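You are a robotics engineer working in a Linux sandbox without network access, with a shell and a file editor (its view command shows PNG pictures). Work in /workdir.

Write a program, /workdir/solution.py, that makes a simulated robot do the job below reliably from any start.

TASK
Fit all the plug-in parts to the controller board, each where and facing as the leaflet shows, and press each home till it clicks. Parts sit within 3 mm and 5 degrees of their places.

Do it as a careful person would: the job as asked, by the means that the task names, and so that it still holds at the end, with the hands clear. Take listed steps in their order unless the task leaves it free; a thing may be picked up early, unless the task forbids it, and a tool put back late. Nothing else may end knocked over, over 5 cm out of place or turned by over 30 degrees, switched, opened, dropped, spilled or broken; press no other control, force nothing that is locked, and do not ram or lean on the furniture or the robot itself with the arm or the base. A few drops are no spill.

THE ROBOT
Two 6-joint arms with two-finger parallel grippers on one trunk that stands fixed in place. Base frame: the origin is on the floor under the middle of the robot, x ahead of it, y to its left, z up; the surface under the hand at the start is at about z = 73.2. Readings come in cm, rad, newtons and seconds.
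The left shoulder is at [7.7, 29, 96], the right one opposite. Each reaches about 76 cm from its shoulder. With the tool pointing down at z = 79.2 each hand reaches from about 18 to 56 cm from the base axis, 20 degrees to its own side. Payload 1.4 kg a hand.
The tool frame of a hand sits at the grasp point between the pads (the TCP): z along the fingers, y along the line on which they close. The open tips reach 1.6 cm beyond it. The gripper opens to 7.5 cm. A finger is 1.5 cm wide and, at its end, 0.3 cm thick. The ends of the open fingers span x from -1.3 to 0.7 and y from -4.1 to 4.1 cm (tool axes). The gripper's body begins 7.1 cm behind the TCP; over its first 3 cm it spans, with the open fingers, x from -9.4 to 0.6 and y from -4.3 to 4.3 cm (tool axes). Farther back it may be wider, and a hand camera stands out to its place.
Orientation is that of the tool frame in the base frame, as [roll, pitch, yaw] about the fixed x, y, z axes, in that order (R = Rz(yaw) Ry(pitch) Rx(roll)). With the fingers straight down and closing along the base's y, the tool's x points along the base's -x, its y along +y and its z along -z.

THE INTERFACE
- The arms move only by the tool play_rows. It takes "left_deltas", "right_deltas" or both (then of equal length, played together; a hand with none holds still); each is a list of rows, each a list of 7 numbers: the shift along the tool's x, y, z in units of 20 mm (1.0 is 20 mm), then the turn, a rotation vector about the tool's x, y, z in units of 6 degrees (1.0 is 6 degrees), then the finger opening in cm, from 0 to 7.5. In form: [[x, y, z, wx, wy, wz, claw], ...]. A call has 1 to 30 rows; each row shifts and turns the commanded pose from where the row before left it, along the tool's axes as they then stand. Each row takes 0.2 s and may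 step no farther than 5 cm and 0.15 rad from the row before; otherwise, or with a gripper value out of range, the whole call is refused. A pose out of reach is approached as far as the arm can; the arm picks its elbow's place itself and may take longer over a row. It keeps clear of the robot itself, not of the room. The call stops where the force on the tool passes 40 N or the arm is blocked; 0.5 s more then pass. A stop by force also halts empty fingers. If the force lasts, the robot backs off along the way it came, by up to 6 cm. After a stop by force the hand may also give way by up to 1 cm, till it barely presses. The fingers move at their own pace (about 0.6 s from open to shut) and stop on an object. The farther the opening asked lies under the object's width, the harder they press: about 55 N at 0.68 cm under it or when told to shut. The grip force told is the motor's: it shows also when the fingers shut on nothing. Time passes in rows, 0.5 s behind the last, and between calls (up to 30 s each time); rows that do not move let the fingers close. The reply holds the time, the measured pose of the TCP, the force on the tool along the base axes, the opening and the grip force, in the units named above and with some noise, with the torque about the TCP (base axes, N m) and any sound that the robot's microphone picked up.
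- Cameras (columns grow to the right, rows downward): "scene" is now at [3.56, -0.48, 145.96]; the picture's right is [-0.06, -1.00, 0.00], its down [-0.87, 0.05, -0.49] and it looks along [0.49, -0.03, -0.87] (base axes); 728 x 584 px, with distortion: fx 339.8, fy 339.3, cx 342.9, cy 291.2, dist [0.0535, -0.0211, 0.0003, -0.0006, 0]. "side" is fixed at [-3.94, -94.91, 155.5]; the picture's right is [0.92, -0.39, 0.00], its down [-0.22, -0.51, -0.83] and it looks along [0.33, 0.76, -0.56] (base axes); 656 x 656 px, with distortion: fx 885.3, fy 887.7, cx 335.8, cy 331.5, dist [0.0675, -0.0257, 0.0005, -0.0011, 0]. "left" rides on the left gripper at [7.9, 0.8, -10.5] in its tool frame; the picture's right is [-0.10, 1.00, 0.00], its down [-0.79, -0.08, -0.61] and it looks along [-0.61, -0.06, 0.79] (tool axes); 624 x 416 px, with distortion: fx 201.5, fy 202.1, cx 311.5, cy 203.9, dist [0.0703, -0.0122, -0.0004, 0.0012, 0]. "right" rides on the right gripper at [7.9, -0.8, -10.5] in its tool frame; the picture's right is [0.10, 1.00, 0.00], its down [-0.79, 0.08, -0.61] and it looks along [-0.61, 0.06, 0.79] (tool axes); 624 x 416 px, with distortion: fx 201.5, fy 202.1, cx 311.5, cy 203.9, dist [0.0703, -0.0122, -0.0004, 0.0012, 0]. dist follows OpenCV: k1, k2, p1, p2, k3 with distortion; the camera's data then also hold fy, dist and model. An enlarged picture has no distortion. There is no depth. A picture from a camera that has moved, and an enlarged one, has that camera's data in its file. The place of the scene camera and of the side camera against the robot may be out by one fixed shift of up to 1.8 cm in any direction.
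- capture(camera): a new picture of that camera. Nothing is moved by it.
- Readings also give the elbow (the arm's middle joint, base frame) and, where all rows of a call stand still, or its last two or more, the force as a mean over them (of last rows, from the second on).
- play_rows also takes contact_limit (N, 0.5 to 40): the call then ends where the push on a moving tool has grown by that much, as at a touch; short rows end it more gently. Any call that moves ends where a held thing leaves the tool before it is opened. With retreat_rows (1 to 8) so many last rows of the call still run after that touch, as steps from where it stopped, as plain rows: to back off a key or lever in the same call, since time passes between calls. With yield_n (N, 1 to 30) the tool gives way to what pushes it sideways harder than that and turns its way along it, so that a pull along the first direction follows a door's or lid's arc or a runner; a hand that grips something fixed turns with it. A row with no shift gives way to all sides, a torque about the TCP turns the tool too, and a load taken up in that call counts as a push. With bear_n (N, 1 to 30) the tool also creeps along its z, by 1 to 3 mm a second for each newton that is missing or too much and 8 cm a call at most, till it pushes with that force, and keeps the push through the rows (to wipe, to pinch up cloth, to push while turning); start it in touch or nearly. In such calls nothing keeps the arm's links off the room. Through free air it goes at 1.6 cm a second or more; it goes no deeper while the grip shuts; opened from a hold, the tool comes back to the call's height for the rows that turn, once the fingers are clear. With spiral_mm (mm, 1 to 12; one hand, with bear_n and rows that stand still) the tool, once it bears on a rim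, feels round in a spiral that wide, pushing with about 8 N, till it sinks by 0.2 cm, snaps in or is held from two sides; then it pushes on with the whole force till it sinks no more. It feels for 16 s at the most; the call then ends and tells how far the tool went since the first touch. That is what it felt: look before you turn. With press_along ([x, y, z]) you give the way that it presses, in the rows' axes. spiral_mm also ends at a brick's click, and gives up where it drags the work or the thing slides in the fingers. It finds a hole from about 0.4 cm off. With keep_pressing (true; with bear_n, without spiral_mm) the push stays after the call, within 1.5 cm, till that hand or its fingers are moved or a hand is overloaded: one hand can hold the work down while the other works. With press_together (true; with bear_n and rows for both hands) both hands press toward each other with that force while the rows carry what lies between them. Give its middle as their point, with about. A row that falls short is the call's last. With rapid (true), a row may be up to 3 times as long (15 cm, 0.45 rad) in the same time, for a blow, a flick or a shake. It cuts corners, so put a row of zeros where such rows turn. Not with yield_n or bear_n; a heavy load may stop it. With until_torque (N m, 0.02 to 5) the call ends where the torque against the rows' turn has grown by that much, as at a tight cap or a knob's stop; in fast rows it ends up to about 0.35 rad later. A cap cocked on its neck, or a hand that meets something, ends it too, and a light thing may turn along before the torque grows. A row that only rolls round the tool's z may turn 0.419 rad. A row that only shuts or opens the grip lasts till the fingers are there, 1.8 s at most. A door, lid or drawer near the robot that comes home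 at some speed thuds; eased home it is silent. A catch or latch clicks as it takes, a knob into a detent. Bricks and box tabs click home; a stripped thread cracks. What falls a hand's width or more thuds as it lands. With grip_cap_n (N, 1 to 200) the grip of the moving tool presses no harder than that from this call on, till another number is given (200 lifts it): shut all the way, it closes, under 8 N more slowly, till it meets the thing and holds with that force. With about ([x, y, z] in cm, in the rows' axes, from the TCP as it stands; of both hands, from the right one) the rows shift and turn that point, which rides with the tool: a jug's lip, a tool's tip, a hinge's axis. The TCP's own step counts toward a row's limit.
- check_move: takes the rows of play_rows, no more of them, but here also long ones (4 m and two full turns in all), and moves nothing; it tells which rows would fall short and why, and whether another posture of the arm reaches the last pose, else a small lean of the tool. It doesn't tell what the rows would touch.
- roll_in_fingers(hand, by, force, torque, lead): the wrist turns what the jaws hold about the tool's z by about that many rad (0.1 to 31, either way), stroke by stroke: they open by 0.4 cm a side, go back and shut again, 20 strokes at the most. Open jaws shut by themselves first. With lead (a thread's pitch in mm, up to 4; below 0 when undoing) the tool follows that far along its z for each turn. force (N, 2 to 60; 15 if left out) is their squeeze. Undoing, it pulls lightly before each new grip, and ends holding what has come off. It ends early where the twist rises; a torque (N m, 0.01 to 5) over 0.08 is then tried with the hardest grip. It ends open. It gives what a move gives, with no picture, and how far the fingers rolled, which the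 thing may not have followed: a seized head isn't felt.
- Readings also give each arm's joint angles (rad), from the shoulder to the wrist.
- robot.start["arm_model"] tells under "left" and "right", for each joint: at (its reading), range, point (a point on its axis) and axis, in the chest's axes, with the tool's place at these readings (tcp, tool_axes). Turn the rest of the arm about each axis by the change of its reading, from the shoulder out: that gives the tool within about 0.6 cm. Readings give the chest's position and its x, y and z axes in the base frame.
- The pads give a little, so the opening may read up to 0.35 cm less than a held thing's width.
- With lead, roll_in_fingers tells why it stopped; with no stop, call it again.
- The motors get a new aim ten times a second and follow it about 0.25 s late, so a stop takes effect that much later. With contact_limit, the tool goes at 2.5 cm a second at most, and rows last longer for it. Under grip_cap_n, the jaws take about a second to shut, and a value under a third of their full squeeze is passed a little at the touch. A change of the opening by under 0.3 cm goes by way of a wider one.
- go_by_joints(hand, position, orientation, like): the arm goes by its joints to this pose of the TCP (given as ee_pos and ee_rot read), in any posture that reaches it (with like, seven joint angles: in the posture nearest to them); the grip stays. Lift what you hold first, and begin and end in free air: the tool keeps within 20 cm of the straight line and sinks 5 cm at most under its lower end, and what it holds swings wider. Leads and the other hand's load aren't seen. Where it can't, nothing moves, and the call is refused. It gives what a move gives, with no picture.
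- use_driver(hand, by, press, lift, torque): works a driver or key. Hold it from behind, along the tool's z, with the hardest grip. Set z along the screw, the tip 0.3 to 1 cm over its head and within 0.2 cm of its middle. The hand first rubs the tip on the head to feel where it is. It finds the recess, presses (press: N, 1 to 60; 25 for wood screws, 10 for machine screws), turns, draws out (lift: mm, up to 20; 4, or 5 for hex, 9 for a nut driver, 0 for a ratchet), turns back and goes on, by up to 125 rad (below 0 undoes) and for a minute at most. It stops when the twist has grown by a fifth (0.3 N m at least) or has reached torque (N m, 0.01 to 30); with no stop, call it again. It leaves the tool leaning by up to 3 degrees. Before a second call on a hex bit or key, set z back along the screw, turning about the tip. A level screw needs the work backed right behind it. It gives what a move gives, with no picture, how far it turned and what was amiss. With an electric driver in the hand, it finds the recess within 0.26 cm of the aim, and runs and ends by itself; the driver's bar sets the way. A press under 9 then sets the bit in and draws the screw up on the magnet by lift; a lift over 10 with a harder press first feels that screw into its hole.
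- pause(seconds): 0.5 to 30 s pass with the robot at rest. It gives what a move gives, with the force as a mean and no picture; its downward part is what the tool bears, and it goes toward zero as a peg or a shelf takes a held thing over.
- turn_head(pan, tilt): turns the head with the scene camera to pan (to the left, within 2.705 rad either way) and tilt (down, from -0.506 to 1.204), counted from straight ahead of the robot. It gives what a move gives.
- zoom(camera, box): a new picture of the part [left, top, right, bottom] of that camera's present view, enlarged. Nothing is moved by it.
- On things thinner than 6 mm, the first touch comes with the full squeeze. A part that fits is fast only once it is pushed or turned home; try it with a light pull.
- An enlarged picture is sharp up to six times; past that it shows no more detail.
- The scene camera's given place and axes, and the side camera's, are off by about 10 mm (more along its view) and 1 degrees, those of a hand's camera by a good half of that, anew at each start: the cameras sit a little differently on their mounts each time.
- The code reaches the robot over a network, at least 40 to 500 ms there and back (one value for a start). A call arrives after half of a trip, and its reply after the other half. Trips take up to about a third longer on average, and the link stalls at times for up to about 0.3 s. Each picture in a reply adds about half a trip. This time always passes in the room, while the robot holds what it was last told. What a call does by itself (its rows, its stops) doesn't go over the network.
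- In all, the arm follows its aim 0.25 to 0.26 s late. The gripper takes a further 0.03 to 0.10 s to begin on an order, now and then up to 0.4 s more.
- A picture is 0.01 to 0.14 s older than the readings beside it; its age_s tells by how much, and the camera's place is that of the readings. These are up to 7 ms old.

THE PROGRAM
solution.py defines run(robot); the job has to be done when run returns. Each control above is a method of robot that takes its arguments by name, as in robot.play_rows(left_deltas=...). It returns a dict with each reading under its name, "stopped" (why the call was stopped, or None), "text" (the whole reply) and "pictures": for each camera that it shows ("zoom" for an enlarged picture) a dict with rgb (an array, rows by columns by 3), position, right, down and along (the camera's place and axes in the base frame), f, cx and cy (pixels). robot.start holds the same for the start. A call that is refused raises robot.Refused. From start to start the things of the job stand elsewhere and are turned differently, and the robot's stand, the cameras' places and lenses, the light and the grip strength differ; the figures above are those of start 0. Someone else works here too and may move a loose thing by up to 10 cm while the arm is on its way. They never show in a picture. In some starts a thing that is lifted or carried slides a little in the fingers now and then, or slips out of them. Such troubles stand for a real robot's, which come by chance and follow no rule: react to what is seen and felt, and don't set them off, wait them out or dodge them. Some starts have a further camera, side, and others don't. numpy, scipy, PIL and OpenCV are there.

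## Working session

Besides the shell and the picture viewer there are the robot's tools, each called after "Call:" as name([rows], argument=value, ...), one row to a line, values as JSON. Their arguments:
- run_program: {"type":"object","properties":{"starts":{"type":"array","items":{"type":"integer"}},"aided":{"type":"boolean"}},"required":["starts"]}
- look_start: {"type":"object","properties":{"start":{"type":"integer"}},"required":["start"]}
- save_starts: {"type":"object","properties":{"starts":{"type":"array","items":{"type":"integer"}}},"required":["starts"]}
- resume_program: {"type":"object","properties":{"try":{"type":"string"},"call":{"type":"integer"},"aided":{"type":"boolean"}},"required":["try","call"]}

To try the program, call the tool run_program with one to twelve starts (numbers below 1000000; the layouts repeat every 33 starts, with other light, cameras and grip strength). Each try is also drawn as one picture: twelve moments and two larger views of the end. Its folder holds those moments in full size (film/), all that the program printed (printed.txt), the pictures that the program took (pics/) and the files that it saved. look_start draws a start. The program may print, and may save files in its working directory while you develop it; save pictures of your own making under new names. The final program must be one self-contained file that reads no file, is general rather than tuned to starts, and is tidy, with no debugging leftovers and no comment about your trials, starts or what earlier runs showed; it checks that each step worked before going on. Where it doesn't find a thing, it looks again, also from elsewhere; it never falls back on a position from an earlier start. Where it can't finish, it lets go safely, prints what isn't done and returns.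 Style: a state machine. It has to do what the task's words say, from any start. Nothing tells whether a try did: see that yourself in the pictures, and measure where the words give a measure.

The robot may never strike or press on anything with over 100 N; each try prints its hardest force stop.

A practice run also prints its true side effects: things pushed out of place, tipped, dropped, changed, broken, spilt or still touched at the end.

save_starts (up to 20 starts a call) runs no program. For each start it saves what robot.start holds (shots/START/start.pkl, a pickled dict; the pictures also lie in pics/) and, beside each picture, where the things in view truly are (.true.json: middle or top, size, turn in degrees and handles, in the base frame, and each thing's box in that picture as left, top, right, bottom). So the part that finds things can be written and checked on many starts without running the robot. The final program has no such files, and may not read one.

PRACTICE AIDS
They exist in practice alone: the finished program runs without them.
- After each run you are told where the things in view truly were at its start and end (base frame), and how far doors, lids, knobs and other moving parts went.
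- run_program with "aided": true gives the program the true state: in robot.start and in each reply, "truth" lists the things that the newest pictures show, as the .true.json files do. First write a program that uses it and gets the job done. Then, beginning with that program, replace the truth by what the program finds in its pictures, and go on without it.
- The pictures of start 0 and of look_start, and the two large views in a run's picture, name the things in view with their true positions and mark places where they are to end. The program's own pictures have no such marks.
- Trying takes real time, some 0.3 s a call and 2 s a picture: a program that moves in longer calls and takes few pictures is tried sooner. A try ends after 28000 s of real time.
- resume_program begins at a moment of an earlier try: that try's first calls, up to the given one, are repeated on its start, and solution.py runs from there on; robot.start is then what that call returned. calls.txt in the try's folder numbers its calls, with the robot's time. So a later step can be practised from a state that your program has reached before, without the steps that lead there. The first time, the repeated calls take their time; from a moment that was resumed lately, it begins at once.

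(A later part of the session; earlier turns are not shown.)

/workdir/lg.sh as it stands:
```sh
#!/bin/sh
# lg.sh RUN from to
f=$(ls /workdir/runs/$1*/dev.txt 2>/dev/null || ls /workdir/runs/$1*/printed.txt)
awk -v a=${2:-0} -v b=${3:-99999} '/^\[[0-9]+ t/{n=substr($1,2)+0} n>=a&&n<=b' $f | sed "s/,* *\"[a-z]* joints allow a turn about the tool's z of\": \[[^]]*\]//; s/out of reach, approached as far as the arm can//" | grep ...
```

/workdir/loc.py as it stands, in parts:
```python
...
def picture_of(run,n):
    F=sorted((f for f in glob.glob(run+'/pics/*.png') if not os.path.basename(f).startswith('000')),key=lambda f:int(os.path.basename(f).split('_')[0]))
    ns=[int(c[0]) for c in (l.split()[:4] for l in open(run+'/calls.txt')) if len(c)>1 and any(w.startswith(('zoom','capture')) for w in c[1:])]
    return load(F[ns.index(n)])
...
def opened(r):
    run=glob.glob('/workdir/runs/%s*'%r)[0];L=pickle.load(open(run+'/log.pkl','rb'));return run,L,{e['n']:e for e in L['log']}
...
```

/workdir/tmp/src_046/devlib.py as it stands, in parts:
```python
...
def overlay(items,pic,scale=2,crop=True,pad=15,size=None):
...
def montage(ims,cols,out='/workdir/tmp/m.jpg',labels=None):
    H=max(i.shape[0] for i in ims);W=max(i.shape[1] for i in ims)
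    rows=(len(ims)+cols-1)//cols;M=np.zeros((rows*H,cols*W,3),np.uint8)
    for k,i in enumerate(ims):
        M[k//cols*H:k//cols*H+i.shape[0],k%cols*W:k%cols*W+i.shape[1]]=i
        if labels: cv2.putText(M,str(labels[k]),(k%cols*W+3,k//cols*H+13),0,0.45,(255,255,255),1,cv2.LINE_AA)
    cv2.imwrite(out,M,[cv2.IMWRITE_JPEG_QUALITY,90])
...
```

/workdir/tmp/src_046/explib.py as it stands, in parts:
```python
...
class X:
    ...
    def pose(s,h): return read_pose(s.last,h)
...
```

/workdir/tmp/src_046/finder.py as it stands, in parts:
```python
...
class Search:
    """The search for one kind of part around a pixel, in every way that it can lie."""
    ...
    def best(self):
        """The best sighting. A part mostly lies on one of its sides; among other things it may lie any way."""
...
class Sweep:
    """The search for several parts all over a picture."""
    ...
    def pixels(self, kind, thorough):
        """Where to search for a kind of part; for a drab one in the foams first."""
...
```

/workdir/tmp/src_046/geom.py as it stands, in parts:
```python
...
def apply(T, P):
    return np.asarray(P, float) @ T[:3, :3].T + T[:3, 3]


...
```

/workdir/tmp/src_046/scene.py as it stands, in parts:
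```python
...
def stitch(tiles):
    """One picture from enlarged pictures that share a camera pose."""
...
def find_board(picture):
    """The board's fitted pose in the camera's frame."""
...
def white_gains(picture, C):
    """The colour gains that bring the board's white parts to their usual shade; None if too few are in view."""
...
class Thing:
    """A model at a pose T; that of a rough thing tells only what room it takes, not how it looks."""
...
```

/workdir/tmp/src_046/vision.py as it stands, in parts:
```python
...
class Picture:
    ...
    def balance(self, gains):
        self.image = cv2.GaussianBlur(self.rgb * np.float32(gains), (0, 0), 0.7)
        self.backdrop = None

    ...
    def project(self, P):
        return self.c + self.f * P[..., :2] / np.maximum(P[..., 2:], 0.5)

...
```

```bash
cd /workdir; ./lg.sh 046_start187 335 480 | grep -v extra | grep -v 'reach \|check every' | cut -c1-160 | head -70; ./lg.sh 046_start193 735 900 | grep -v extra | grep -v 'reach \|check every' | cut -c1-160 | head -70
```

```text
[335 t672 r1058] straddle card
[340 t680 r1062] grasp card
   #341 shut 2.33 11.4
[341 t683 r1064] lift card
[342 t685 r1065] inspect card
   #343 hold 0.84 w2.33 [-0.2  1.9 -0. ] [0.03 0.   0.05]
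[343 t685 r1066] decide card
   next 6.7 l x+30- tip[0.01, 0.45, 2.16] fit
[343 t685 r1066] align card
   #348 DROPPED card [ 0.27 -2.51  5.64]
   #349 hold 0.23 w0.00 [-0.4 -0.1  0.8] [-0.05 -0.   -0.02]
TROUBLE the card has slipped
[349 t699 r1078] recover card
[352 t709 r1083] look_around card
[361 t710 r1095] find_parts card
[361 t710 r1124] approach card
   plan 14.4 r x+75+ tip[0.0, 0.25, 1.15] pass > y-30+ tip[0.43, 0.0, 2.75] gap 0.71 3.3 [38. -0. 85.]
   #363 locate 0.16 None
TROUBLE the card isn't where it was
[363 t734 r1138] recover card
[366 t742 r1142] look_around card
[375 t744 r1152] find_parts card
[375 t744 r1174] approach card
   plan 16.6 r x+105- tip[0.0, 0.25, 1.57] pass > y-30+ tip[0.05, 0.0, 2.75] gap 0.46 2.6 [36. -1. 85.]
   #377 locate 0.45 None
TROUBLE the card isn't where it was
[377 t768 r1190] recover card
[380 t777 r1196] look_around card
[389 t778 r1206] find_parts card
[389 t778 r1232] approach card
   plan NONE
TROUBLE no way to pick up the card
[389 t778 r1252] recover card
[389 t778 r1252] look_around card
[398 t807 r1278] find_parts card
[398 t807 r1338] approach card
   plan 10.8 r y+135- tip[0.58, 0.0, 0.78] pass > x+30+ tip[0.0, 0.55, 2.12] gap 0.66 3.4 [30. -1. 86.]
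   #400 locate 0.44 None
TROUBLE the card isn't where it was
[400 t837 r1363] recover card
[403 t845 r1367] look_around card
[412 t846 r1382] find_parts card
[412 t846 r1433] approach card
   plan 14.2 r y+150- tip[0.5, 0.0, 0.73] pass > x+30+ tip[0.0, 0.55, 2.12] gap 0.84 3.5 [30. -1. 86.]
   #414 locate 0.37 None
TROUBLE the card isn't where it was
[414 t872 r1452] recover card
[417 t882 r1456] look_around card
[426 t883 r1468] find_parts card
[426 t883 r1504] approach card
   plan NONE
TROUBLE no way to pick up the card
[426 t883 r1528] recover card
[426 t883 r1528] look_around card
[435 t914 r1551] find_parts card
[435 t914 r1584] search card
[462 t1112 r1947] look_around card
[472 t1120 r1965] find_parts card
[472 t1120 r1983] approach card
   plan 17.2 r x+90+ tip[0.0, 0.11, 1.23] pass > y-30+ tip[0.43, 0.0, 2.47] gap 0.71 3.7 [37. -1. 85.]
   #474 locate 0.43 None
TROUBLE the card isn't where it was
[474 t1144 r2001] recover card
[477 t1154 r2010] look_around card
[735 t1146 r1185] decide red fuse
   next 5.6 l x+135- tip[-0.02, -0.14, 0.88] pass > y-15+ tip[-0.03, 0.0, 1.54] gap 0.35 3.9 [31.  1. 86.]
[735 t1146 r1187] meet red fuse
   #737 hold 0.83 w1.72 [ 0.  -0.5  0. ] [-0.01  0.   -0.  ]
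[739 t1155 r1194] take red fuse
   #740 passed 0.68 [ 1.3 -0.1  0. ] [-0.02 -0.4  -0.05]
   #743 passed 0.69 [ 0.3 -0.2  0.3] [ 0.02 -0.06  0.02]
[747 t1162 r1201] hand_over red fuse
[751 t1171 r1207] inspect red fuse
   #752 hold 0.63 w0.40 [-0.6 -0.8 -0. ] [-0.45  0.17  0.55]
[752 t1171 r1208] decide red fuse
   next 1.1 r y-15+ tip[-0.56, -0.16, 1.96] fit
[752 t1171 r1208] align red fuse
   #757 DROPPED red fuse [-1.77 -0.35  5.86]
   #758 hold 0.29 w0.00 [-1.6  1.4 -0.9] [ 0.52  0.27 -0.24]
TROUBLE the red fuse has slipped
[758 t1185 r1219] recover red fuse
[761 t1194 r1223] look_around red fuse
[770 t1195 r1235] find_parts red fuse
[770 t1195 r1239] approach red fuse
   plan 22.2 l ?+15- tip[-0.46, 0.25, 1.36] drop [29. -6. 73.]
   #772 locate 0.63 None
TROUBLE the red fuse isn't where it was
[772 t1210 r1280] recover red fuse
[775 t1226 r1286] look_around red fuse
[784 t1227 r1302] find_parts red fuse
[784 t1227 r1308] approach red fuse
   plan 22.2 l ?+15- tip[-0.46, 0.25, 1.36] drop [29. -6. 73.]
   #786 locate 0.71 None
TROUBLE the red fuse isn't where it was
[786 t1243 r1343] recover red fuse
[789 t1255 r1348] look_around red fuse
[798 t1256 r1362] find_parts red fuse
[798 t1256 r1380] approach red fuse
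   plan 7.0 r x+0+ tip[0.0, 0.38, 1.4] fit
   #800 locate -0.46 None
TROUBLE the red fuse isn't where it was
[800 t1273 r1392] recover red fuse
[803 t1280 r1395] look_around red fuse
[812 t1281 r1412] find_parts red fuse
[812 t1281 r1433] approach red fuse
   plan 11.7 l x+15+ tip[0.0, 0.45, 1.54] fit
   #814 locate 0.27 None
TROUBLE the red fuse isn't where it was
[814 t1298 r1446] recover red fuse
[817 t1306 r1449] look_around red fuse
[826 t1307 r1461] find_parts red fuse
[826 t1307 r1469] search red fuse
[863 t1496 r1789] look_around red fuse
[873 t1506 r1806] find_parts red fuse
[873 t1506 r1809] approach red fuse
   plan 22.2 l ?+15- tip[-0.46, 0.25, 1.36] drop [29. -6. 73.]
   #875 locate 0.61 None
TROUBLE the red fuse isn't where it was
[875 t1521 r1848] recover red fuse
[878 t1542 r1860] look_around red fuse
[887 t1543 r1874] find_parts red fuse
[887 t1543 r1878] approach red fuse
   plan 22.2 l ?+15- tip[-0.46, 0.25, 1.36] drop [29. -6. 73.]
   #889 locate 0.54 None
TROUBLE the red fuse isn't where it was
[889 t1559 r1904] recover red fuse
[892 t1573 r1912] look_around red fuse
```

```bash
cd /workdir; python view.py 046_start193 a.jpg 450 4 772 786 875 r786; python view.py 046_start187 b.jpg 450 4 w363 w377 w400 w474;  python - <<'E'
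import cv2,numpy as np
a=cv2.imread('tmp/a.jpg');b=cv2.imread('tmp/b.jpg');w=max(a.shape[1],b.shape[1])
cv2.imwrite('tmp/m.jpg',np.vstack([np.pad(x,((0,0),(0,w-x.shape[1]),(0,0))) for x in (a,b)]))
E
cat tmp/s5.py; cat src/dev.py
```

```text
import sys;sys.path.insert(0,'/workdir')
from loc import *
import time
run,L,log=opened('045_start143');bench=L['bench']
def head(n0,gains=None):
    p=stitch([picture_of(run,n) for n in range(n0,n0+8)]);b=find_board(p)
    g=white_gains(p,b.T) if gains is None else gains
    p.balance(g);return p,b.T,g
p,C,g=head(4);cam=bench.board.T@inv(C)
ims=[]
for name in ('green plug','green fuse'):
    sw=Sweep(p,cam,bench,[],85.);kind=KINDS[name]
    for th in (False,True):
        for px in sw.pixels(kind,th):
            t=time.time();S=Search(kind,p,cam,px,bench,sw.known);b=S.best(4)
            print(name,th,px,apply(b[0].T,kind.model.centre),['%.2f/%.2f'%(s.score,s.edges) for s in b[:4]],'%.1fs'%(time.time()-t),S.crowded)
            if b[0].score>.5: ims.append(overlay([(kind.model,inv(cam)@b[0].T)],p,size=250,pad=25))
kind=KINDS['green plug'];T=log[806]['found'];px=p.project(apply(inv(cam)@T,kind.model.centre));S=Search(kind,p,cam,px,bench,bench.things)
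s=S.polish(cam@best_shift(kind.model,p,inv(cam)@T,15,3.),False);print(px,s.score,s.edges);ims.append(overlay([(kind.model,inv(cam)@s.T)],p,size=250,pad=25))
print([r[2] for r in kind.rests],T[2,:3])
montage(ims,6)
"""Development wrapper: logs states, plans and looks; may limit the steps."""
import os,sys,time,pickle,traceback
import job,moves
from job import *
np.set_printoptions(precision=2,suppress=True,linewidth=200)
class Spy:
    def __init__(s,r): s.r=r;s.n=0;s.start=r.start;s.Refused=r.Refused;s.t=0;s.real={};s.truth=None
    def __getattr__(s,k):
        f=getattr(s.r,k)
        def g(**a):
            t0=time.time();rep=f(**a);s.n+=1;s.t=rep.get('t',s.t);s.truth=rep.get('truth') or s.truth;s.real[k]=s.real.get(k,0)+time.time()-t0
            if rep.get('stopped') or rep.get('heard'): print('   #%d'%s.n,k,'STOP',str(rep.get('stopped'))[:90],'HEARD',rep.get('heard'))
            extra=[x for x in rep if x not in KNOWN and not x.startswith(('left_','right_')) and 'times' not in x and 'allow a turn' not in x and 'stopped in' not in x]
            if k=='check_move': print('   #%d check'%s.n,rep['text'][:120])
            elif extra: print('   #%d extra'%s.n,{x:rep[x] for x in extra})
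            return rep
        return g
KNOWN={'truth','stops so far','stopped','text','t','chest position','chest axes','head pan, tilt','pictures','taken','heard'}
def gs(g):
    f=int(g.family[0]);ph=(f%48//2)*15;ph-=360*(ph>180)
    return '%s%+d%s tip%s'%('xyz?d'[f//48],ph,'-+'[f%2],apply(g.G[0],[-.09,0,1.6]).round(2).tolist())
def ps(p):
    if not np.isfinite(p.cost): return 'NONE'
    return '%.1f %s %s %s'%(p.cost,p.arm.hand[0],gs(p.grasp),p.action)+(' > '+gs(p.taken)+' gap %.2f %.1f'%tuple(gripper_gaps(p.grasp,p.taken,P)[0,0] for P in (TIP_POINTS,BODY_POINTS)) if p.action=='pass' else '')+(' %s'%(p.T[:3,3].round()) if p.action!='fit' else '')
def pe(a,b,c=np.zeros(3)):
    e=pose_error(a,b,c);return '%s %s'%(np.degrees(e[:3]).round(1),e[3:])
LOG=[]
def wrap_fn(owner,name,after,before=None):
    f=getattr(owner,name)
    def g(*a,**k):
        pre=before(*a,**k) if before else None
        r=f(*a,**k);after(r,pre,*a,**k);return r
    g.__name__=name;setattr(owner,name,g)
def main(robot,skip=(),clear=True,only_clear=False,limit=2400,fitted=None,drops=0):
    import ctypes;libc=ctypes.CDLL('libc.so.6');libc.mallopt(-3,1<<21);libc.mallopt(-1,1<<24)
    cv2.setNumThreads(1);out=sys.stdout;sys.stdout=open('dev.txt','w',buffering=1)
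    spy=Spy(robot)
    if fitted is not None:
        spy.start=dict(robot.pause(seconds=0.5));spy.start['pictures']={c:robot.capture(camera=c)['pictures'][c] for c in ('scene','left','right')};limit+=spy.start['t']
    J=Job(spy);J.given_up=set(skip);t0=time.time();c0=time.process_time()
    if not clear:
        for p in J.loose: p.moves=6
    def look(r,pre,arm,*a,**k):
        r.n=spy.n;LOG.append(dict(n=spy.n,hand=arm.hand,camera=arm.camera(),mount=arm.camera_on_tool(),width=arm.width,gains=arm.gains,state=J.now,kind=J.part and J.part.kind.name,T=J.part and J.part.T,C=J.hold and J.hold.C,grasp=J.hold and J.hold.grasp,seen=J.seen,seat=J.plan and J.plan.T,fitted=list(J.fitted),others=[(p.kind.name,p.T) for p in J.others(J.part)]))
    wrap_fn(Arm,'look',look)
    def see(r,pre,h,p): print('   #%d hold %.2f w%.2f'%(spy.n,h.support,h.arm.width),pe(h.arm.camera_on_tool()@h.C,h.arm.camera_on_tool()@pre,h.grasp.contact[0]));LOG[-1]['C2']=h.C
    wrap_fn(Hold,'see',see,lambda h,p:h.C)
    def loc(r,pre,arm,part,*a): print('   #%d locate %.2f'%(spy.n,part.score),None if r is None else pe(r,part.T,part.model.centre));LOG[-1]['found']=r
    wrap_fn(job,'locate',loc)
    def bd(r,pre,m,p,C,place,reach): print('   #%d board %.2f'%(spy.n,r.support),pe(r.T,C,place));LOG[-1]['board']=r.T
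    wrap_fn(job,'board_in',bd)
    def force(arm): return np.array(arm.reply.get(arm.hand+'_mean force',arm.reply[arm.hand+'_force'])).round()
    shift=[np.zeros(3)]
    def true_off(mid):
        if not spy.truth: return ''
        t=min(spy.truth,key=lambda t:np.linalg.norm(np.array(t['centre'])-mid));return np.array(t['centre']),t
    def ps_in(r,pre,p,C,h,reach): print('   #%d passed %.2f'%(spy.n,r.support),pe(r.T,C,h.part.model.centre));LOG[-1]['got']=r.T
    wrap_fn(job,'passed_in',ps_in);wrap_fn(job,'way_apart',lambda r,pre,g,t:(r is None or r@g.tool[:3,2]>-.99) and print('   APART',None if r is None else r@g.tool[:3,:3]))
    def off(p,*a,**k):
        h=J.hold;r=inv(J.seen)@h.T;raw=inv(J.seen)@h.arm.camera()@h.C;tr='';m=J.part.model.centre
        if spy.truth:
            c,t=true_off(apply(h.T,m));d=apply(inv(J.plan.T),c+shift[0])-apply(raw,m);way=inv(J.seen)[:3,:3]@h.arm.camera()[:3,:3]@h.sight_line
            tr='true-raw %s e~%.2f'%(d,d[2]/way[2])
        print('      off' if p is None else '      TOUCH %.2f'%p,r[:3,3]-[0,0,J.part.kind.depth],np.degrees(rotvec(r)).round(1),'F',force(h.arm),'e %.2f'%h.error,tr)
    wrap_fn(Job,'sight',lambda r,pre,J,reach:(reach>.5) and off(None));wrap_fn(Hold,'touches',off)
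    wrap_fn(Job,'plan_pick',lambda r,pre,*a:print('   plan',ps(r)))
    wrap_fn(Planner,'carry_on',lambda r,pre,*a:print('   next',ps(r)))
    wrap_fn(Arm,'reach',lambda r,pre,arm,goal,within=np.inf,**k:within<9 and print('   reach %d calls'%(spy.n-pre),(inv(goal)@arm.tool)[:3,3]),lambda *a,**k:spy.n)
    wrap_fn(Arm,'creep',lambda r,pre,*a:a[2]>3 and print('   creep',r,spy.n-pre),lambda *a:spy.n)
    wrap_fn(Arm,'jump',lambda r,pre,arm,aim:J.now!='begin' and np.abs(aim-PARK).max()>.01 and print('   #%d JUMP'%spy.n,pre),lambda arm,aim:((arm.aim-arm.stance.read)*1000).round())
    wrap_fn(Arm,'shut',lambda r,pre,arm,F:F<100 and print('   #%d shut %.2f'%(spy.n,arm.width),arm.reply[arm.hand+'_grasp_force']))
    wrap_fn(Arm,'find_fingers',lambda r,pre,*a:print('   fingers',r))
    wrap_fn(Calibration,'add',lambda r,pre,c,arm,p,got:print('   #%d cal %.2f'%(spy.n,got.support),pre),lambda c,arm,p,got:pe(got.T,inv(arm.camera())@c.board,BOARD.centre))
    def pushed(r,pre,arm,q,point,F,*a):
        if J.now=='loosen': print('   stroke',apply(inv(J.bench.board.T),arm.tool@[0,0,1.2,1]if 0 else apply(arm.tool,[0,0,1.2])),'yaw %.0f'%np.degrees(np.arctan2(arm.tool[1,1],arm.tool[0,1])),'w',arm.width,'tq',arm.reply[arm.hand+'_wrist_torque'][2])
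        if J.now=='press': print('   push',F[2],force(arm),'z %.2f'%arm.tool[2,3],arm.sounds)
    wrap_fn(Arm,'push',pushed)
    TRACE=[]
    wrap_fn(Arm,'hear',lambda r,pre,arm,rep:TRACE.append(dict(n=spy.n,hand=arm.hand,tool=arm.tool,q=arm.joints,aim=arm.aim-arm.stance.read,w=arm.width,claw=arm.claw,F=force(arm),state=J.now,seen=J.seen,board=J.bench and J.bench.board.T)))
    def near(r,pre,*a,**k):
        if J.now in('nestle','verify'): LOG[-1]['got']=r.T
        if J.now=='verify': print('   #%d home %.2f'%(spy.n,r.support),pe(r.T,a[2]))
        if J.now=='nestle': print('   #%d near %.2f'%(spy.n,r.support),'dz %.2f'%clearance(J.planner.relief,J.plan.arm.tool[None],J.plan.arm.claw,TIP_POINTS,0.0)[0])
    wrap_fn(job,'find_near',near)
    for mod in (job,moves): wrap_fn(mod,'turned_round',lambda r,pre,*a:r is not None and print('   #%d TURNED ROUND %.2f'%(spy.n,r.support)))
    wrap_fn(job,'at_height',lambda r,pre,*a:J.now=='nestle' and print('      tip',apply(inv(r)@J.plan.arm.tool,[-.09,0,1.6]),'slid',(r-a[1])[:3,3]))
    rng=np.random.default_rng(int(os.getcwd().split('start')[-1])+1000*drops);todo=set(rng.choice([k for k in range(12) if k not in skip],drops,replace=False).tolist())
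    def drop_test(J,reach):
        if reach>.5 and J.step in todo:
            todo.discard(J.step);arm=J.hold.arm;b=J.bench.board.T
            goal=apply(b,(rng.uniform(-8,8),rng.uniform(-5,5),rng.uniform(5.5,8)))
            J.travel(arm,shifted(arm.tool,goal-apply(J.hold.T,J.part.model.centre)));arm.grip(min(arm.width+1.5,7.5));arm.grip(0)
            print('   #%d DROPPED'%spy.n,J.part.kind.name,apply(inv(b),goal))
    wrap_fn(Job,'sight',lambda *a:0,drop_test)
    state=J.begin
    try:
        while state is not None and spy.t<limit:
            J.now=state.__name__
            if J.now=='approach' and only_clear and J.due: break
            print('[%d t%.0f r%.0f] %s'%(spy.n,spy.t,time.time()-t0,J.now),J.part.kind.name if J.part and J.now!='choose' else '')
            try: state=state()
            except Trouble as e: print('TROUBLE',e);TR.append('%d:%s'%(spy.n,str(e).replace('the ','')));state=J.recover
            if J.now=='calibrate' and 'truth' in robot.start:
                import json;n=int(os.getcwd().split('start')[-1]);c=[t for t in json.load(open('/workdir/shots/%d/pics/000_scene.true.json'%(n%33)))['things'] if 'card' in t['name']][0]['centre']
                shift[0]=J.bench.board.T[:3,3]-[c[0]-7.3,c[1]-29,75.26];print('   frame',shift[0],np.degrees(np.arctan2(J.bench.board.T[1,0],J.bench.board.T[0,0])))
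            if J.now=='calibrate' and fitted:
                for k in fitted:
                    p=next(p for p in J.loose if p.kind.name==STEPS[k][1]);p.T=J.seats(k)[0];J.loose.remove(p);J.fitted[k]=p
                J.board_model=board_with([STEPS[k] for k in J.fitted])
            if J.now=='find_parts' and spy.n<45:
                for p in J.loose: print('   ',p.kind.name,None if p.T is None else '%s tilt %.0f yaw %.0f score %.2f'%(p.middle.round(1),np.degrees(np.arccos(np.clip(p.T[2,2],-1,1))),np.degrees(np.arctan2(p.T[1,0],p.T[0,0])),p.score))
    except Exception as e: traceback.print_exc(file=sys.stdout);TR.insert(0,'CRASH %r'%e)
    if J.bench: J.bench.view=None
    pickle.dump(dict(trace=TRACE,log=LOG,bench=J.bench,errors=[a.errors for a in J.arms]),open('log.pkl','wb'))
    import resource
    msg='real %.0f cpu %.0f sim %.0f calls %d mem %d fitted %d %s'%(time.time()-t0,time.process_time()-c0,spy.t,spy.n,resource.getrusage(0).ru_maxrss/1000,len(J.fitted),TR)
    print(msg);sys.stdout=out;print(msg[:500])
TR=[]
```

View /workdir/tmp/m.jpg

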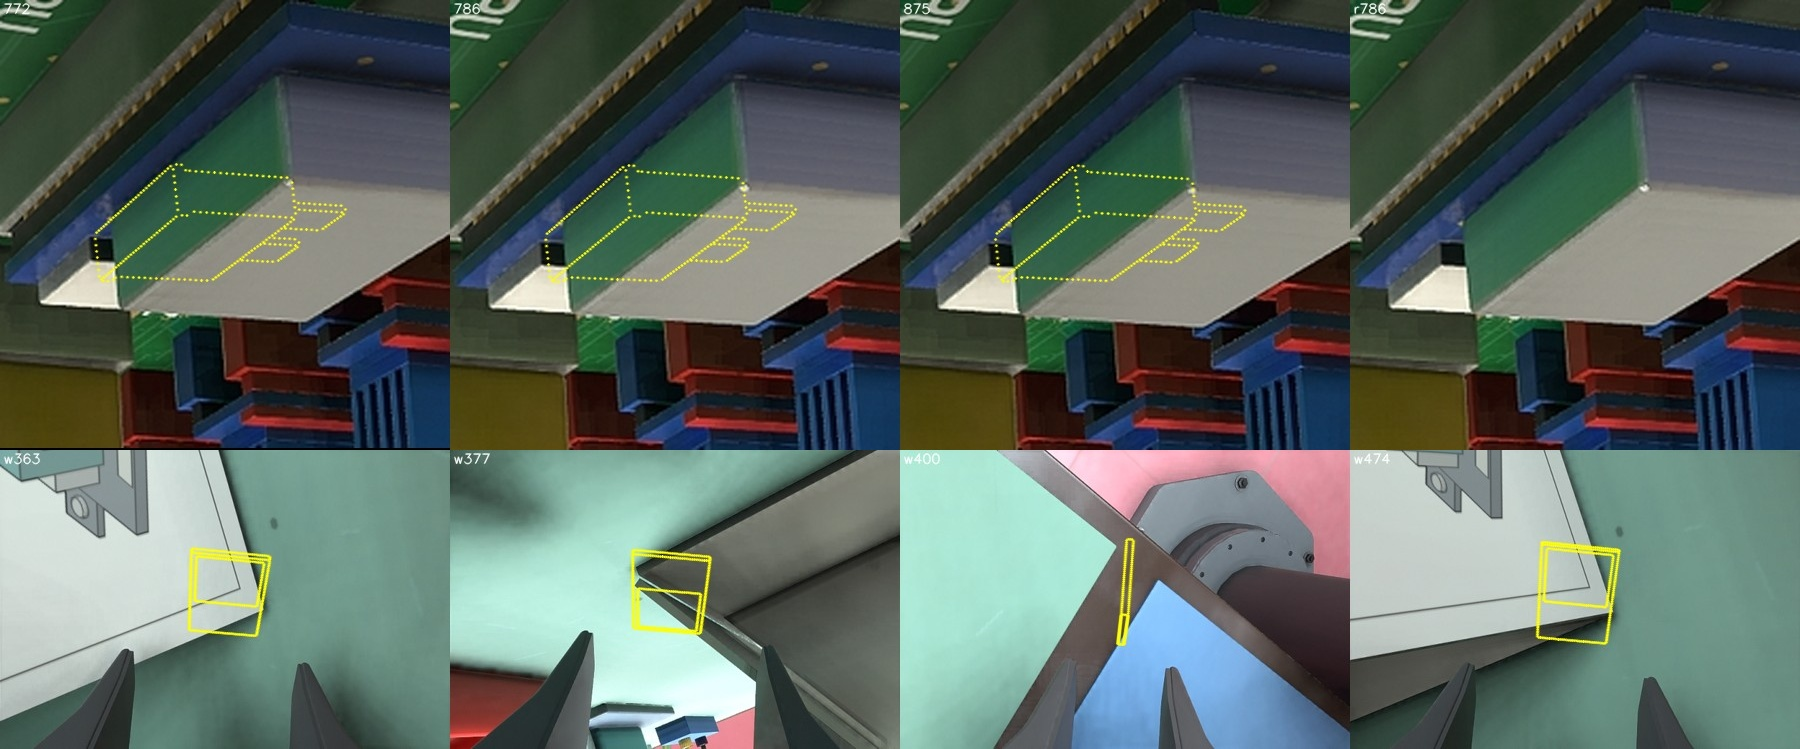

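```bash
cd /workdir; cat src/scene.py; cat src/devlib.py; cat > tmp/s6.py <<'E'
import sys;sys.path.insert(0,'/workdir')
from loc import *
def head(run,n0,gains=None):
    p=stitch([picture_of(run,n) for n in range(n0,n0+8)]);b=find_board(p)
    g=white_gains(p,b.T) if gains is None else gains
    p.balance(g);return p,b.T,g
if __name__=='__main__':
  ims=[]
  for r,n in (('046_start187',354),('046_start189',362),('046_start193',763)):
    run,L,log=opened(r);bench=L['bench']
    p,C,g=head(run,n)
    uv=p.project(apply(C,BOARD.outline));lo=uv.min(0).astype(int);hi=uv.max(0).astype(int)
    ims.append(cv2.resize(np.clip(p.image[lo[1]-30:hi[1],lo[0]:hi[0],::-1],0,255).astype(np.uint8),(800,600),interpolation=cv2.INTER_CUBIC))
  cv2.imwrite('/workdir/tmp/m.jpg',np.hstack(ims))
E
python tmp/s6.py
```

```text
from arms import *

# ---------------------------------------------------------------- the bench as the head's camera shows it

TABLE_GUESS = 73.2
SURVEY_F = 1650.0


def stitch(tiles):
    """One picture from enlarged pictures that share a camera pose."""
    spans = np.array([[-t.c / t.f, (t.size - 1 - t.c) / t.f] for t in tiles]) * SURVEY_F
    centre = -np.floor(spans[:, 0].min(0))
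    width, height = (np.ceil(spans[:, 1].max(0)) + centre + 1).astype(int)
    rgb = np.zeros((height, width, 3), np.uint8)
    for t in tiles:
        s = SURVEY_F / t.f
        M = np.column_stack([s * np.eye(2), centre - s * t.c])
        seen = cv2.warpAffine(np.ones(t.rgb.shape[:2], np.uint8), M, (width, height), flags=cv2.INTER_NEAREST) > 0
        rgb[seen] = cv2.warpAffine(t.rgb, M, (width, height), flags=cv2.INTER_CUBIC, borderMode=cv2.BORDER_REPLICATE)[seen]
    return Picture(rgb, SURVEY_F, *centre, tiles[0].T)


def from_above(picture, camera, z, low, high, cell):
    """The picture laid onto the level plane z: rows go along the base's x, columns along its y."""
    x, y = np.meshgrid(*(np.arange(a, b, cell) + cell / 2 for a, b in zip(low, high)), indexing="ij")
    return picture.sample(picture.project(apply(inv(camera), np.stack([x, y, np.full_like(x, z)], -1))))


def find_board(picture):
    """The board's fitted pose in the camera's frame."""
    low, cell, z = np.array([15.0, -45.0]), 0.3, TABLE_GUESS + BOARD_HEIGHT
    rgb = from_above(picture, picture.T, z, low, (70, 45), cell)
    green = ((rgb[..., 1] > 1.6 * rgb[..., 0]) & (rgb[..., 1] > 1.25 * rgb[..., 2])).astype(np.float32)
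    x, y = np.meshgrid(*[np.arange(-45, 46) * cell] * 2, indexing="ij")
    found = []
    for yaw in np.radians(np.arange(-180, 0, 4)):
        beyond = np.maximum(np.abs(x * math.cos(yaw) + y * math.sin(yaw)) - 9, np.abs(y * math.cos(yaw) - x * math.sin(yaw)) - 6.1)
        shape = np.where(beyond < -1.2, 0.4, np.where(beyond < 0, 1.0, -1.0 * (beyond < 1.5)))
        score = cv2.filter2D(green, -1, shape.astype(np.float32), borderType=cv2.BORDER_CONSTANT)
        found.append((score.max(), yaw, low + cell * (np.array(np.unravel_index(score.argmax(), score.shape)) + 0.5)))
    _, yaw, middle = max(found, key=lambda f: f[0])
    tries = [find_near(BOARD, picture, inv(picture.T) @ pose(rz(yaw + turn), (*middle, z)), 24, (-0.04, 0, 0.04),
                       information(0.03, 2.0), 4.0) for turn in (0, math.pi)]
    return max(tries, key=lambda f: f.support)


def white_gains(picture, C):
    """The colour gains that bring the board's white parts to their usual shade; None if too few are in view."""
    uv = grid(np.zeros(2), picture.size, 3).reshape(-1, 2)
    uv = uv[within(picture, BOARD, C, uv)]
    rays = picture.rays(uv)
    depth, hit, face = BOARD.cast(C, rays)
    white = (hit >= 0) & (BOARD.material[hit] == MATERIAL_INDEX["white"]) & (face == 5)
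    white[white] = ~picture.hidden(rays[white] * depth[white, None])
    if white.sum() < 40:
        return None
    u, v = uv[white].astype(int).T
    rgb = picture.rgb[v, u].astype(float)
    level = rgb.sum(1)
    return 200 / np.median(rgb[(level >= np.percentile(level, 55)) & (level <= np.percentile(level, 90))], axis=0)


def grid(low, high, step):
    return np.stack(np.meshgrid(*(np.arange(a, b, step) for a, b in zip(low, high))), -1)


def within(picture, model, C, uv):
    corners = picture.project(apply(C, model.outline))
    return np.all((uv >= corners.min(0)) & (uv <= corners.max(0)), axis=-1)


class Relief:
    """A map of the greatest height over each spot of the table."""

    LOW, SHAPE, CELL = np.array([5.0, -68.0]), (820, 1360), 0.1

    def __init__(self, heights):
        self.heights, self.grown = heights, {}

    def with_things(self, things):
        heights = self.heights.copy()
        for thing in things:
            window, tops = thing.tops()
            np.maximum(heights[window], tops, out=heights[window])
        return Relief(heights)

    def heights_at(self, x, y, margin=0.0):
        """The greatest height within a margin of each spot."""
        if margin not in self.grown:
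            n = 2 * round(margin / self.CELL) + 1
            self.grown[margin] = cv2.dilate(self.heights, cv2.getStructuringElement(cv2.MORPH_ELLIPSE, (n, n))).ravel()
        rows, columns = (np.clip((v - float(low)) / self.CELL, 0, n - 1).astype(np.int32)
                         for v, low, n in zip((x, y), self.LOW, self.SHAPE))
        return self.grown[margin][rows * self.SHAPE[1] + columns]

    def at(self, P, margin=0.0):
        return self.heights_at(P[..., 0], P[..., 1], margin)


class Thing:
    """A model at a pose T; that of a rough thing tells only what room it takes, not how it looks."""

    def __init__(self, model, T, rough=False):
        self.model, self.T, self.rough, self.mapped = model, T, rough, (None,)

    @property
    def middle(self):
        return apply(self.T, self.model.centre)

    def tops(self):
        """The window of the relief map that the thing covers, and its heights there."""
        if self.mapped[0] is not self.T:
            cells = (apply(self.T, self.model.outline)[:, :2] - Relief.LOW) / Relief.CELL
            low, high = (np.clip(c, 0, Relief.SHAPE).astype(int) for c in (cells.min(0), cells.max(0) + 1))
            spots = Relief.LOW + (grid(low, high, 1).transpose(1, 0, 2) + 0.5) * Relief.CELL
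            eye = self.middle + (0, 0, 500)
            rays = np.concatenate([(spots - eye[:2]) / 500, -np.ones(spots.shape[:2] + (1,))], -1)
            depth = self.model.depths(shifted(self.T, -eye), rays.reshape(-1, 3)).reshape(spots.shape[:2])
            self.mapped = self.T, np.s_[low[0]:high[0], low[1]:high[1]], (eye[2] - depth).astype(np.float32)
        return self.mapped[1:]


class Part(Thing):
    """A plug-in part. T is None while its place is unknown. A miss is a place where a hand's camera didn't find it,
    and that camera's place; after two, and two more for each search in vain, that place is left out.
    A failed grasp is an arm and a family of grasps; a pass that was tried is two families."""

    def __init__(self, kind):
        super().__init__(kind.model, None)
        self.kind, self.score, self.moves, self.searches = kind, 0.0, 0, 0
        self.misses, self.failed_grasps, self.passes = [], [], []

    def missed_from(self, place):
        return [eye for spot, eye in self.misses if np.linalg.norm(spot - place) < 1.5]


class Bench:
    """What stands still: the table, the board, and the foams, trays and leaflets around it."""

    FOAM_HEIGHT, CLUTTER_HEIGHT, LEAFLET_LEAN, CELL = 1.5, 3.0, 0.32, 0.2

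    def __init__(self, picture, camera, board):
        self.board, self.table = Thing(BOARD, board), board[2, 3] - BOARD_HEIGHT
        self.view = picture, camera
        r, g, b = np.moveaxis(self.from_above(self.FOAM_HEIGHT), 2, 0)
        self.foams = self.blocks((r > 1.22 * g) & (r < 1.7 * g) & (b > g) & (r > 120), "pink", 100, self.FOAM_HEIGHT)
        self.others = (self.blocks((r > 2.2 * g) & (r > 2.2 * b) & (g < 1.4 * b), "red", 25, self.CLUTTER_HEIGHT) +
                       self.blocks((g > 2.2 * b) & (r > g) & (r < 1.45 * g), "yellow", 17, self.CLUTTER_HEIGHT) +
                       self.leaflets())
        self.things = [self.board] + self.foams + self.others
        self.relief = Relief(np.full(Relief.SHAPE, self.table, np.float32)).with_things(self.things)

    def in_foam(self, point):
        return any(np.all(np.abs(apply(inv(foam.T), point)[:2]) < foam.model.high[:2]) for foam in self.foams)

    def from_above(self, height):
        high = Relief.LOW + np.array(Relief.SHAPE) * Relief.CELL
        return from_above(*self.view, self.table + height, Relief.LOW, high, self.CELL)

    def regions(self, mask, least_area):
        """The corners (base frame) of the hulls around a mask's large regions."""
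        mask = cv2.morphologyEx(mask.astype(np.uint8), cv2.MORPH_OPEN, np.ones((3, 3)))
        outlines = cv2.findContours(mask, cv2.RETR_EXTERNAL, cv2.CHAIN_APPROX_SIMPLE)[0]
        return [Relief.LOW + (cv2.approxPolyDP(cv2.convexHull(c), 1.0, True)[:, 0, ::-1] + 0.5) * self.CELL
                for c in outlines if cv2.contourArea(c) * self.CELL ** 2 > least_area]

    def blocks(self, mask, material, least_area, height):
        found = []
        for corners in self.regions(mask, least_area):
            middle, size, turn = cv2.minAreaRect(corners.astype(np.float32))
            if middle[0] > self.board.T[0, 3] - 18 and max(size) < 30:
                model = Model([box(0, 0, size[0] + self.CELL, size[1] + self.CELL, 0, height, material)])
                found.append(Thing(model, pose(rz(math.radians(turn)), (*middle, self.table)), material != "pink"))
        return found

    def leaflets(self):
        rgb = self.from_above(0)
        found = []
        for corners in self.regions((rgb.min(2) > 110) & (np.ptp(rgb, axis=2) < 0.13 * rgb.max(2)), 60):
            edges = [(a, b) for a, b in zip(corners, np.roll(corners, 1, axis=0))
                     if abs(b[1] - a[1]) > 1.5 * abs(b[0] - a[0]) and self.board.T[0, 3] < (a[0] + b[0]) / 2 < corners[:, 0].mean()]
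            if edges:
                a, b = sorted(max(edges, key=lambda e: abs(e[1][1] - e[0][1])), key=lambda p: -p[1])
                T = pose(rz(math.atan2(b[1] - a[1], b[0] - a[0])), (*a, self.table))
                along, behind = ((corners - a) @ T[:2, :2]).T
                along = along[np.abs(behind) < 1.0]
                model = Model([(along.min() - 0.2, along.max() + 0.2, -0.3, 1.1, 0, 29, "white")])
                found.append(Thing(model, T @ pose(rx(-self.LEAFLET_LEAN)), True))
        return found
from vision import *
import json,glob,pickle,os
np.set_printoptions(precision=3,suppress=True,linewidth=170)
def load(f):
    p=json.load(open(f[:-4]+'.json'));p['rgb']=cv2.imread(f)[...,::-1]
    if 'dist' in p and p.get('dist'):
        K=np.array([[p['f'],0,p['cx']],[0,p['fy'],p['cy']],[0,0,1]]);K2=K.copy();K2[1,1]=p['f']
        p['rgb']=cv2.undistort(np.ascontiguousarray(p['rgb']),K,np.array(p['dist']),None,K2)
    q=Picture.of(p);q.name=f;return q
def logpics(run):
    L=[e for e in pickle.load(open(run+'/log.pkl','rb')) if e['reply']['pictures']]
    F=sorted(f for f in glob.glob(run+'/pics/*.png') if not os.path.basename(f).startswith('000'))
    assert len(L)==len(F),(len(L),len(F))
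    return list(zip(L,F))
def overlay(items,pic,scale=2,crop=True,pad=15,size=None):
    pts=[]
    for m,C in items:
        e=Edges(m,pic,C,2.5);pts.append(pic.project(apply(C,e.P)))
    uv=np.vstack(pts)
    if crop and len(uv):
        lo=np.maximum(uv.min(0)-pad,0).astype(int);hi=np.minimum(uv.max(0)+pad,pic.size).astype(int)
    else: lo=np.zeros(2,int);hi=pic.size
    if size: scale=size/max(hi-lo)
    im=cv2.resize(pic.rgb[lo[1]:hi[1],lo[0]:hi[0],::-1],None,fx=scale,fy=scale,interpolation=cv2.INTER_CUBIC)
    im=(255*(im/255.)**0.8).astype(np.uint8)
    for k,p in enumerate(pts):
        for q in ((p-lo+.5)*scale-.5): cv2.circle(im,(int(q[0]*16),int(q[1]*16)),10,[(0,255,255),(255,0,255),(255,255,0),(0,0,255)][k%4],-1,cv2.LINE_AA,4)
    return im
def montage(ims,cols,out='/workdir/tmp/m.jpg',labels=None):
    H=max(i.shape[0] for i in ims);W=max(i.shape[1] for i in ims)
    rows=(len(ims)+cols-1)//cols;M=np.zeros((rows*H,cols*W,3),np.uint8)
    for k,i in enumerate(ims):
        M[k//cols*H:k//cols*H+i.shape[0],k%cols*W:k%cols*W+i.shape[1]]=i
        if labels: cv2.putText(M,str(labels[k]),(k%cols*W+3,k//cols*H+13),0,0.45,(255,255,255),1,cv2.LINE_AA)
    cv2.imwrite(out,M,[cv2.IMWRITE_JPEG_QUALITY,90])
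def param_fit(make,th,sig,pics,Cs,reaches=(4,3,2,2,2,2),pixels=3.):
    """joint fit of model parameters and poses"""
    names=[k for k in th if sig.get(k,sig['*'])>0];th=dict(th);th0=dict(th);Cs=list(Cs);n=len(names)
    for reach in reaches:
        m=make(th);ms=[make({**th,k:th[k]+1e-3}) for k in names]
        data=[]
        for p,C in zip(pics,Cs):
            e=Edges(m,p,C,pixels);data.append((e,e.search(p,C,reach),np.array([(mm.points(e.box,e.place)-e.P)/1e-3 for mm in ms])))
        d=np.zeros(n)
        for it in range(3):
            N=n+6*len(pics);H=np.zeros((N,N));b=np.zeros(N);rs=[]
            for i,(p,(e,(found,normal,clear),dP)) in enumerate(zip(pics,data)):
                C=Cs[i];miss,J=edge_system(p,apply(C,e.P+np.tensordot(d,dP,1)),found,normal,apply(C,m.centre))
                Jt=np.einsum('kc,nkc->kn',J[:,3:]@C[:3,:3],dP);JJ=np.hstack([Jt,J]);w=e.weight*clear/(1+(miss/max(.7,reach*.35))**2)**2
                ix=np.r_[np.arange(n),n+6*i+np.arange(6)];H[np.ix_(ix,ix)]+=JJ.T@(JJ*w[:,None]);b[ix]+=JJ.T@(miss*w);rs.append(np.sqrt(np.sum(w*miss**2)/w.sum()))
            for j,k in enumerate(names):
                s=sig.get(k,sig['*']);H[j,j]+=1/s**2;b[j]+=(th0[k]-th[k]-d[j])/s**2
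            H[np.arange(n,N),np.arange(n,N)]+=1
            x=np.linalg.solve(H,b);d+=x[:n]
            for i in range(len(pics)): Cs[i]=shifted(turned(Cs[i],x[n+6*i:n+6*i+3],apply(Cs[i],m.centre)),x[n+6*i+3:n+6*i+6])
        for j,k in enumerate(names): th[k]+=d[j]
    sd=np.sqrt(np.diag(np.linalg.inv(H)))[:n]
    print(' '.join('%s=%.3f(%d)'%(k,th[k],1000*s) for k,s in zip(names,sd)));print('rms',np.array(rs).round(2))
    return th,Cs
```

View /workdir/tmp/m.jpg

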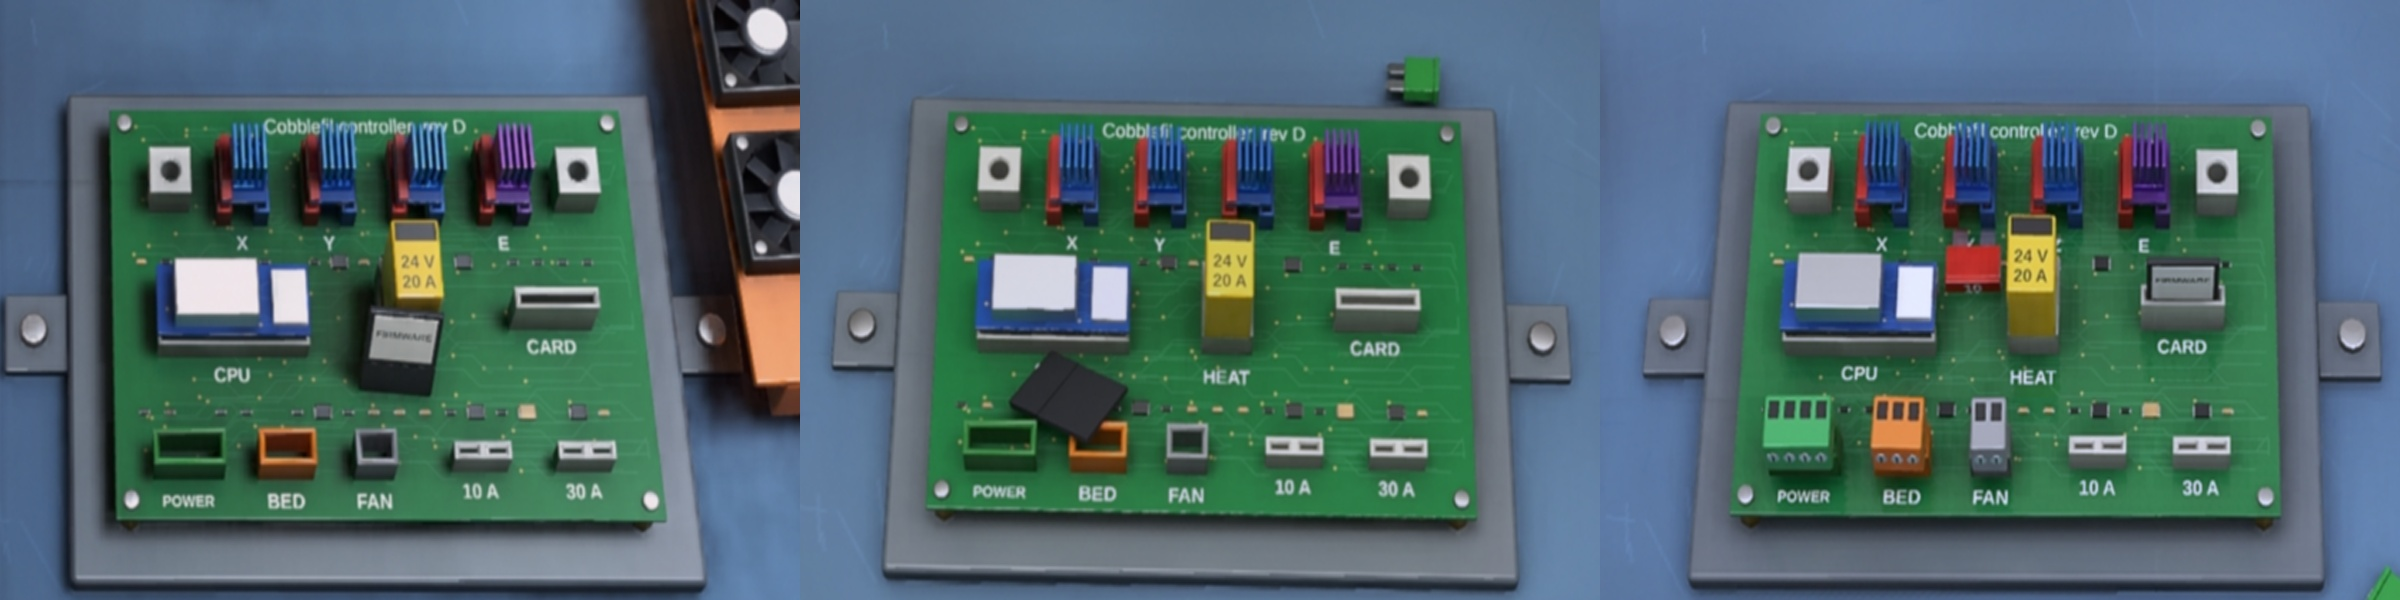

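```bash
cd /workdir; cat > tmp/s7.py <<'E'
import sys;sys.path.insert(0,'/workdir');sys.path.insert(0,'/workdir/tmp')
from s6 import *
import time
ims=[]
for r,n,name,nf in (('046_start187',354,'card',6),('046_start189',362,'card',6),('046_start193',763,'red fuse',10)):
    run,L,log=opened(r);bench=L['bench'];kind=KINDS[name]
    p0,C0,g=head(run,4);p,C,g=head(run,n,g);cam=bench.board.T@inv(C)
    print(p0.c,p.c,p0.size,p.size,p.project(apply(C,BOARD.outline[:2]))-p0.project(apply(C0,BOARD.outline[:2])))
    fitted=[Thing(KINDS[s[1]].model,bench.board.T@pose(None,s[2])) for s in STEPS[:nf]]
    sw=Sweep(p,cam,bench,fitted,85.)
    for th in (False,True):
        for px in sw.pixels(kind,th):
            t=time.time();S=Search(kind,p,cam,px,bench,sw.known);b=S.best()
            print(name,th,px,apply(b.T,kind.model.centre),'%.2f/%.2f'%(b.score,b.edges),'%.1fs'%(time.time()-t),S.crowded)
            if b.score>.5: ims.append(overlay([(kind.model,inv(cam)@b.T)],p,size=250,pad=25))
    h,w=np.minimum(p.size,p0.size)[::-1]
    d=np.abs(p.image[:h,:w]-p0.image[:h,:w]).max(2);cv2.imwrite('/workdir/tmp/d%s.jpg'%r[-3:],np.clip(3*d,0,255).astype(np.uint8)[::3,::3])
montage(ims,6)
E
python tmp/s7.py; python - <<'E'
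import cv2,numpy as np
a=[cv2.imread('/workdir/tmp/%s.jpg'%n) for n in ('m','d187','d189')];a=[a[0],np.hstack([x[:380,:900] for x in a[1:]])];w=max(x.shape[1] for x in a)
cv2.imwrite('/workdir/tmp/m.jpg',np.vstack([np.pad(x,((0,0),(0,w-x.shape[1]),(0,0))) for x in a]))
E
```

```text
[1331.  512.] [1331.  512.] [2714 1130] [2714 1130] [[-0.31 -0.12]
 [-0.16 -0.26]]
card False [1935.  579.] [ 40.52 -26.83  74.9 ] 0.46/0.43 2.0s True
card False [2493.  351.] [ 53.98 -60.7   73.72] 1.04/0.40 0.5s False
card False [2406.  132.] [ 70.17 -60.12  73.51] 0.73/0.46 0.5s False
card False [2532. 1038.] [ 17.65 -49.48  74.94] 0.80/0.37 0.5s False
card True [2508.  357.] [ 53.88 -60.32  74.17] 1.02/0.29 0.5s False
card True [1971. 1035.] [ 17.61 -26.23  73.36] 0.48/0.34 0.5s False
card True [1506.  408.] [49.09 -6.68 74.49] 0.56/0.35 0.5s False
[1330.  514.] [1330.  514.] [2710 1131] [2710 1131] [[-0.02  0.01]
 [-0.03 -0.01]]
card False [1683.  369.] [ 50.76 -17.87  74.3 ] 0.41/0.45 1.9s True
card False [1245.  576.] [38.16  3.99 76.64] 0.92/0.41 1.9s True
card False [1281.  579.] [37.76  3.95 77.43] 0.90/0.40 2.1s True
card False [885. 981.] [19.59 18.97 74.23] 0.17/0.22 0.2s False
card True [2196.   69.] [ 75.17 -49.43  74.13] 0.77/0.32 0.6s False
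card True [2244.  615.] [ 39.59 -44.67  74.62] 0.23/0.17 0.2s False
card True [1479.  774.] [30.27 -6.96 73.15] 0.11/0.17 0.2s False
[1332.  514.] [1332.  514.] [2714 1135] [2714 1135] [[-0.01 -0.14]
 [ 0.03 -0.12]]
red fuse False [1200.  471.] [43.76  6.71 75.39] 1.73/0.84 0.2s True
red fuse False [1179.  483.] [43.76  6.71 75.38] 1.72/0.89 0.7s True
red fuse False [1767.  399.] [ 49.35 -21.62  74.42] 0.43/0.46 1.9s True
red fuse True [1236.  984.] [19.34  2.71 74.08] 0.85/0.72 0.4s False
red fuse True [1263.  984.] [19.34  2.72 74.08] 0.85/0.72 0.3s False
red fuse True [1698.  366.] [ 50.84 -18.76  75.55] 0.13/0.20 0.2s True
red fuse True [1803.  360.] [ 53.38 -24.28  74.14] 0.60/0.47 2.4s True
red fuse True [1809.  384.] [ 49.36 -23.74  75.58] 0.46/0.42 2.6s True
red fuse True [1674.  360.] [ 51.91 -16.71  74.08] 0.56/0.49 1.7s True
```

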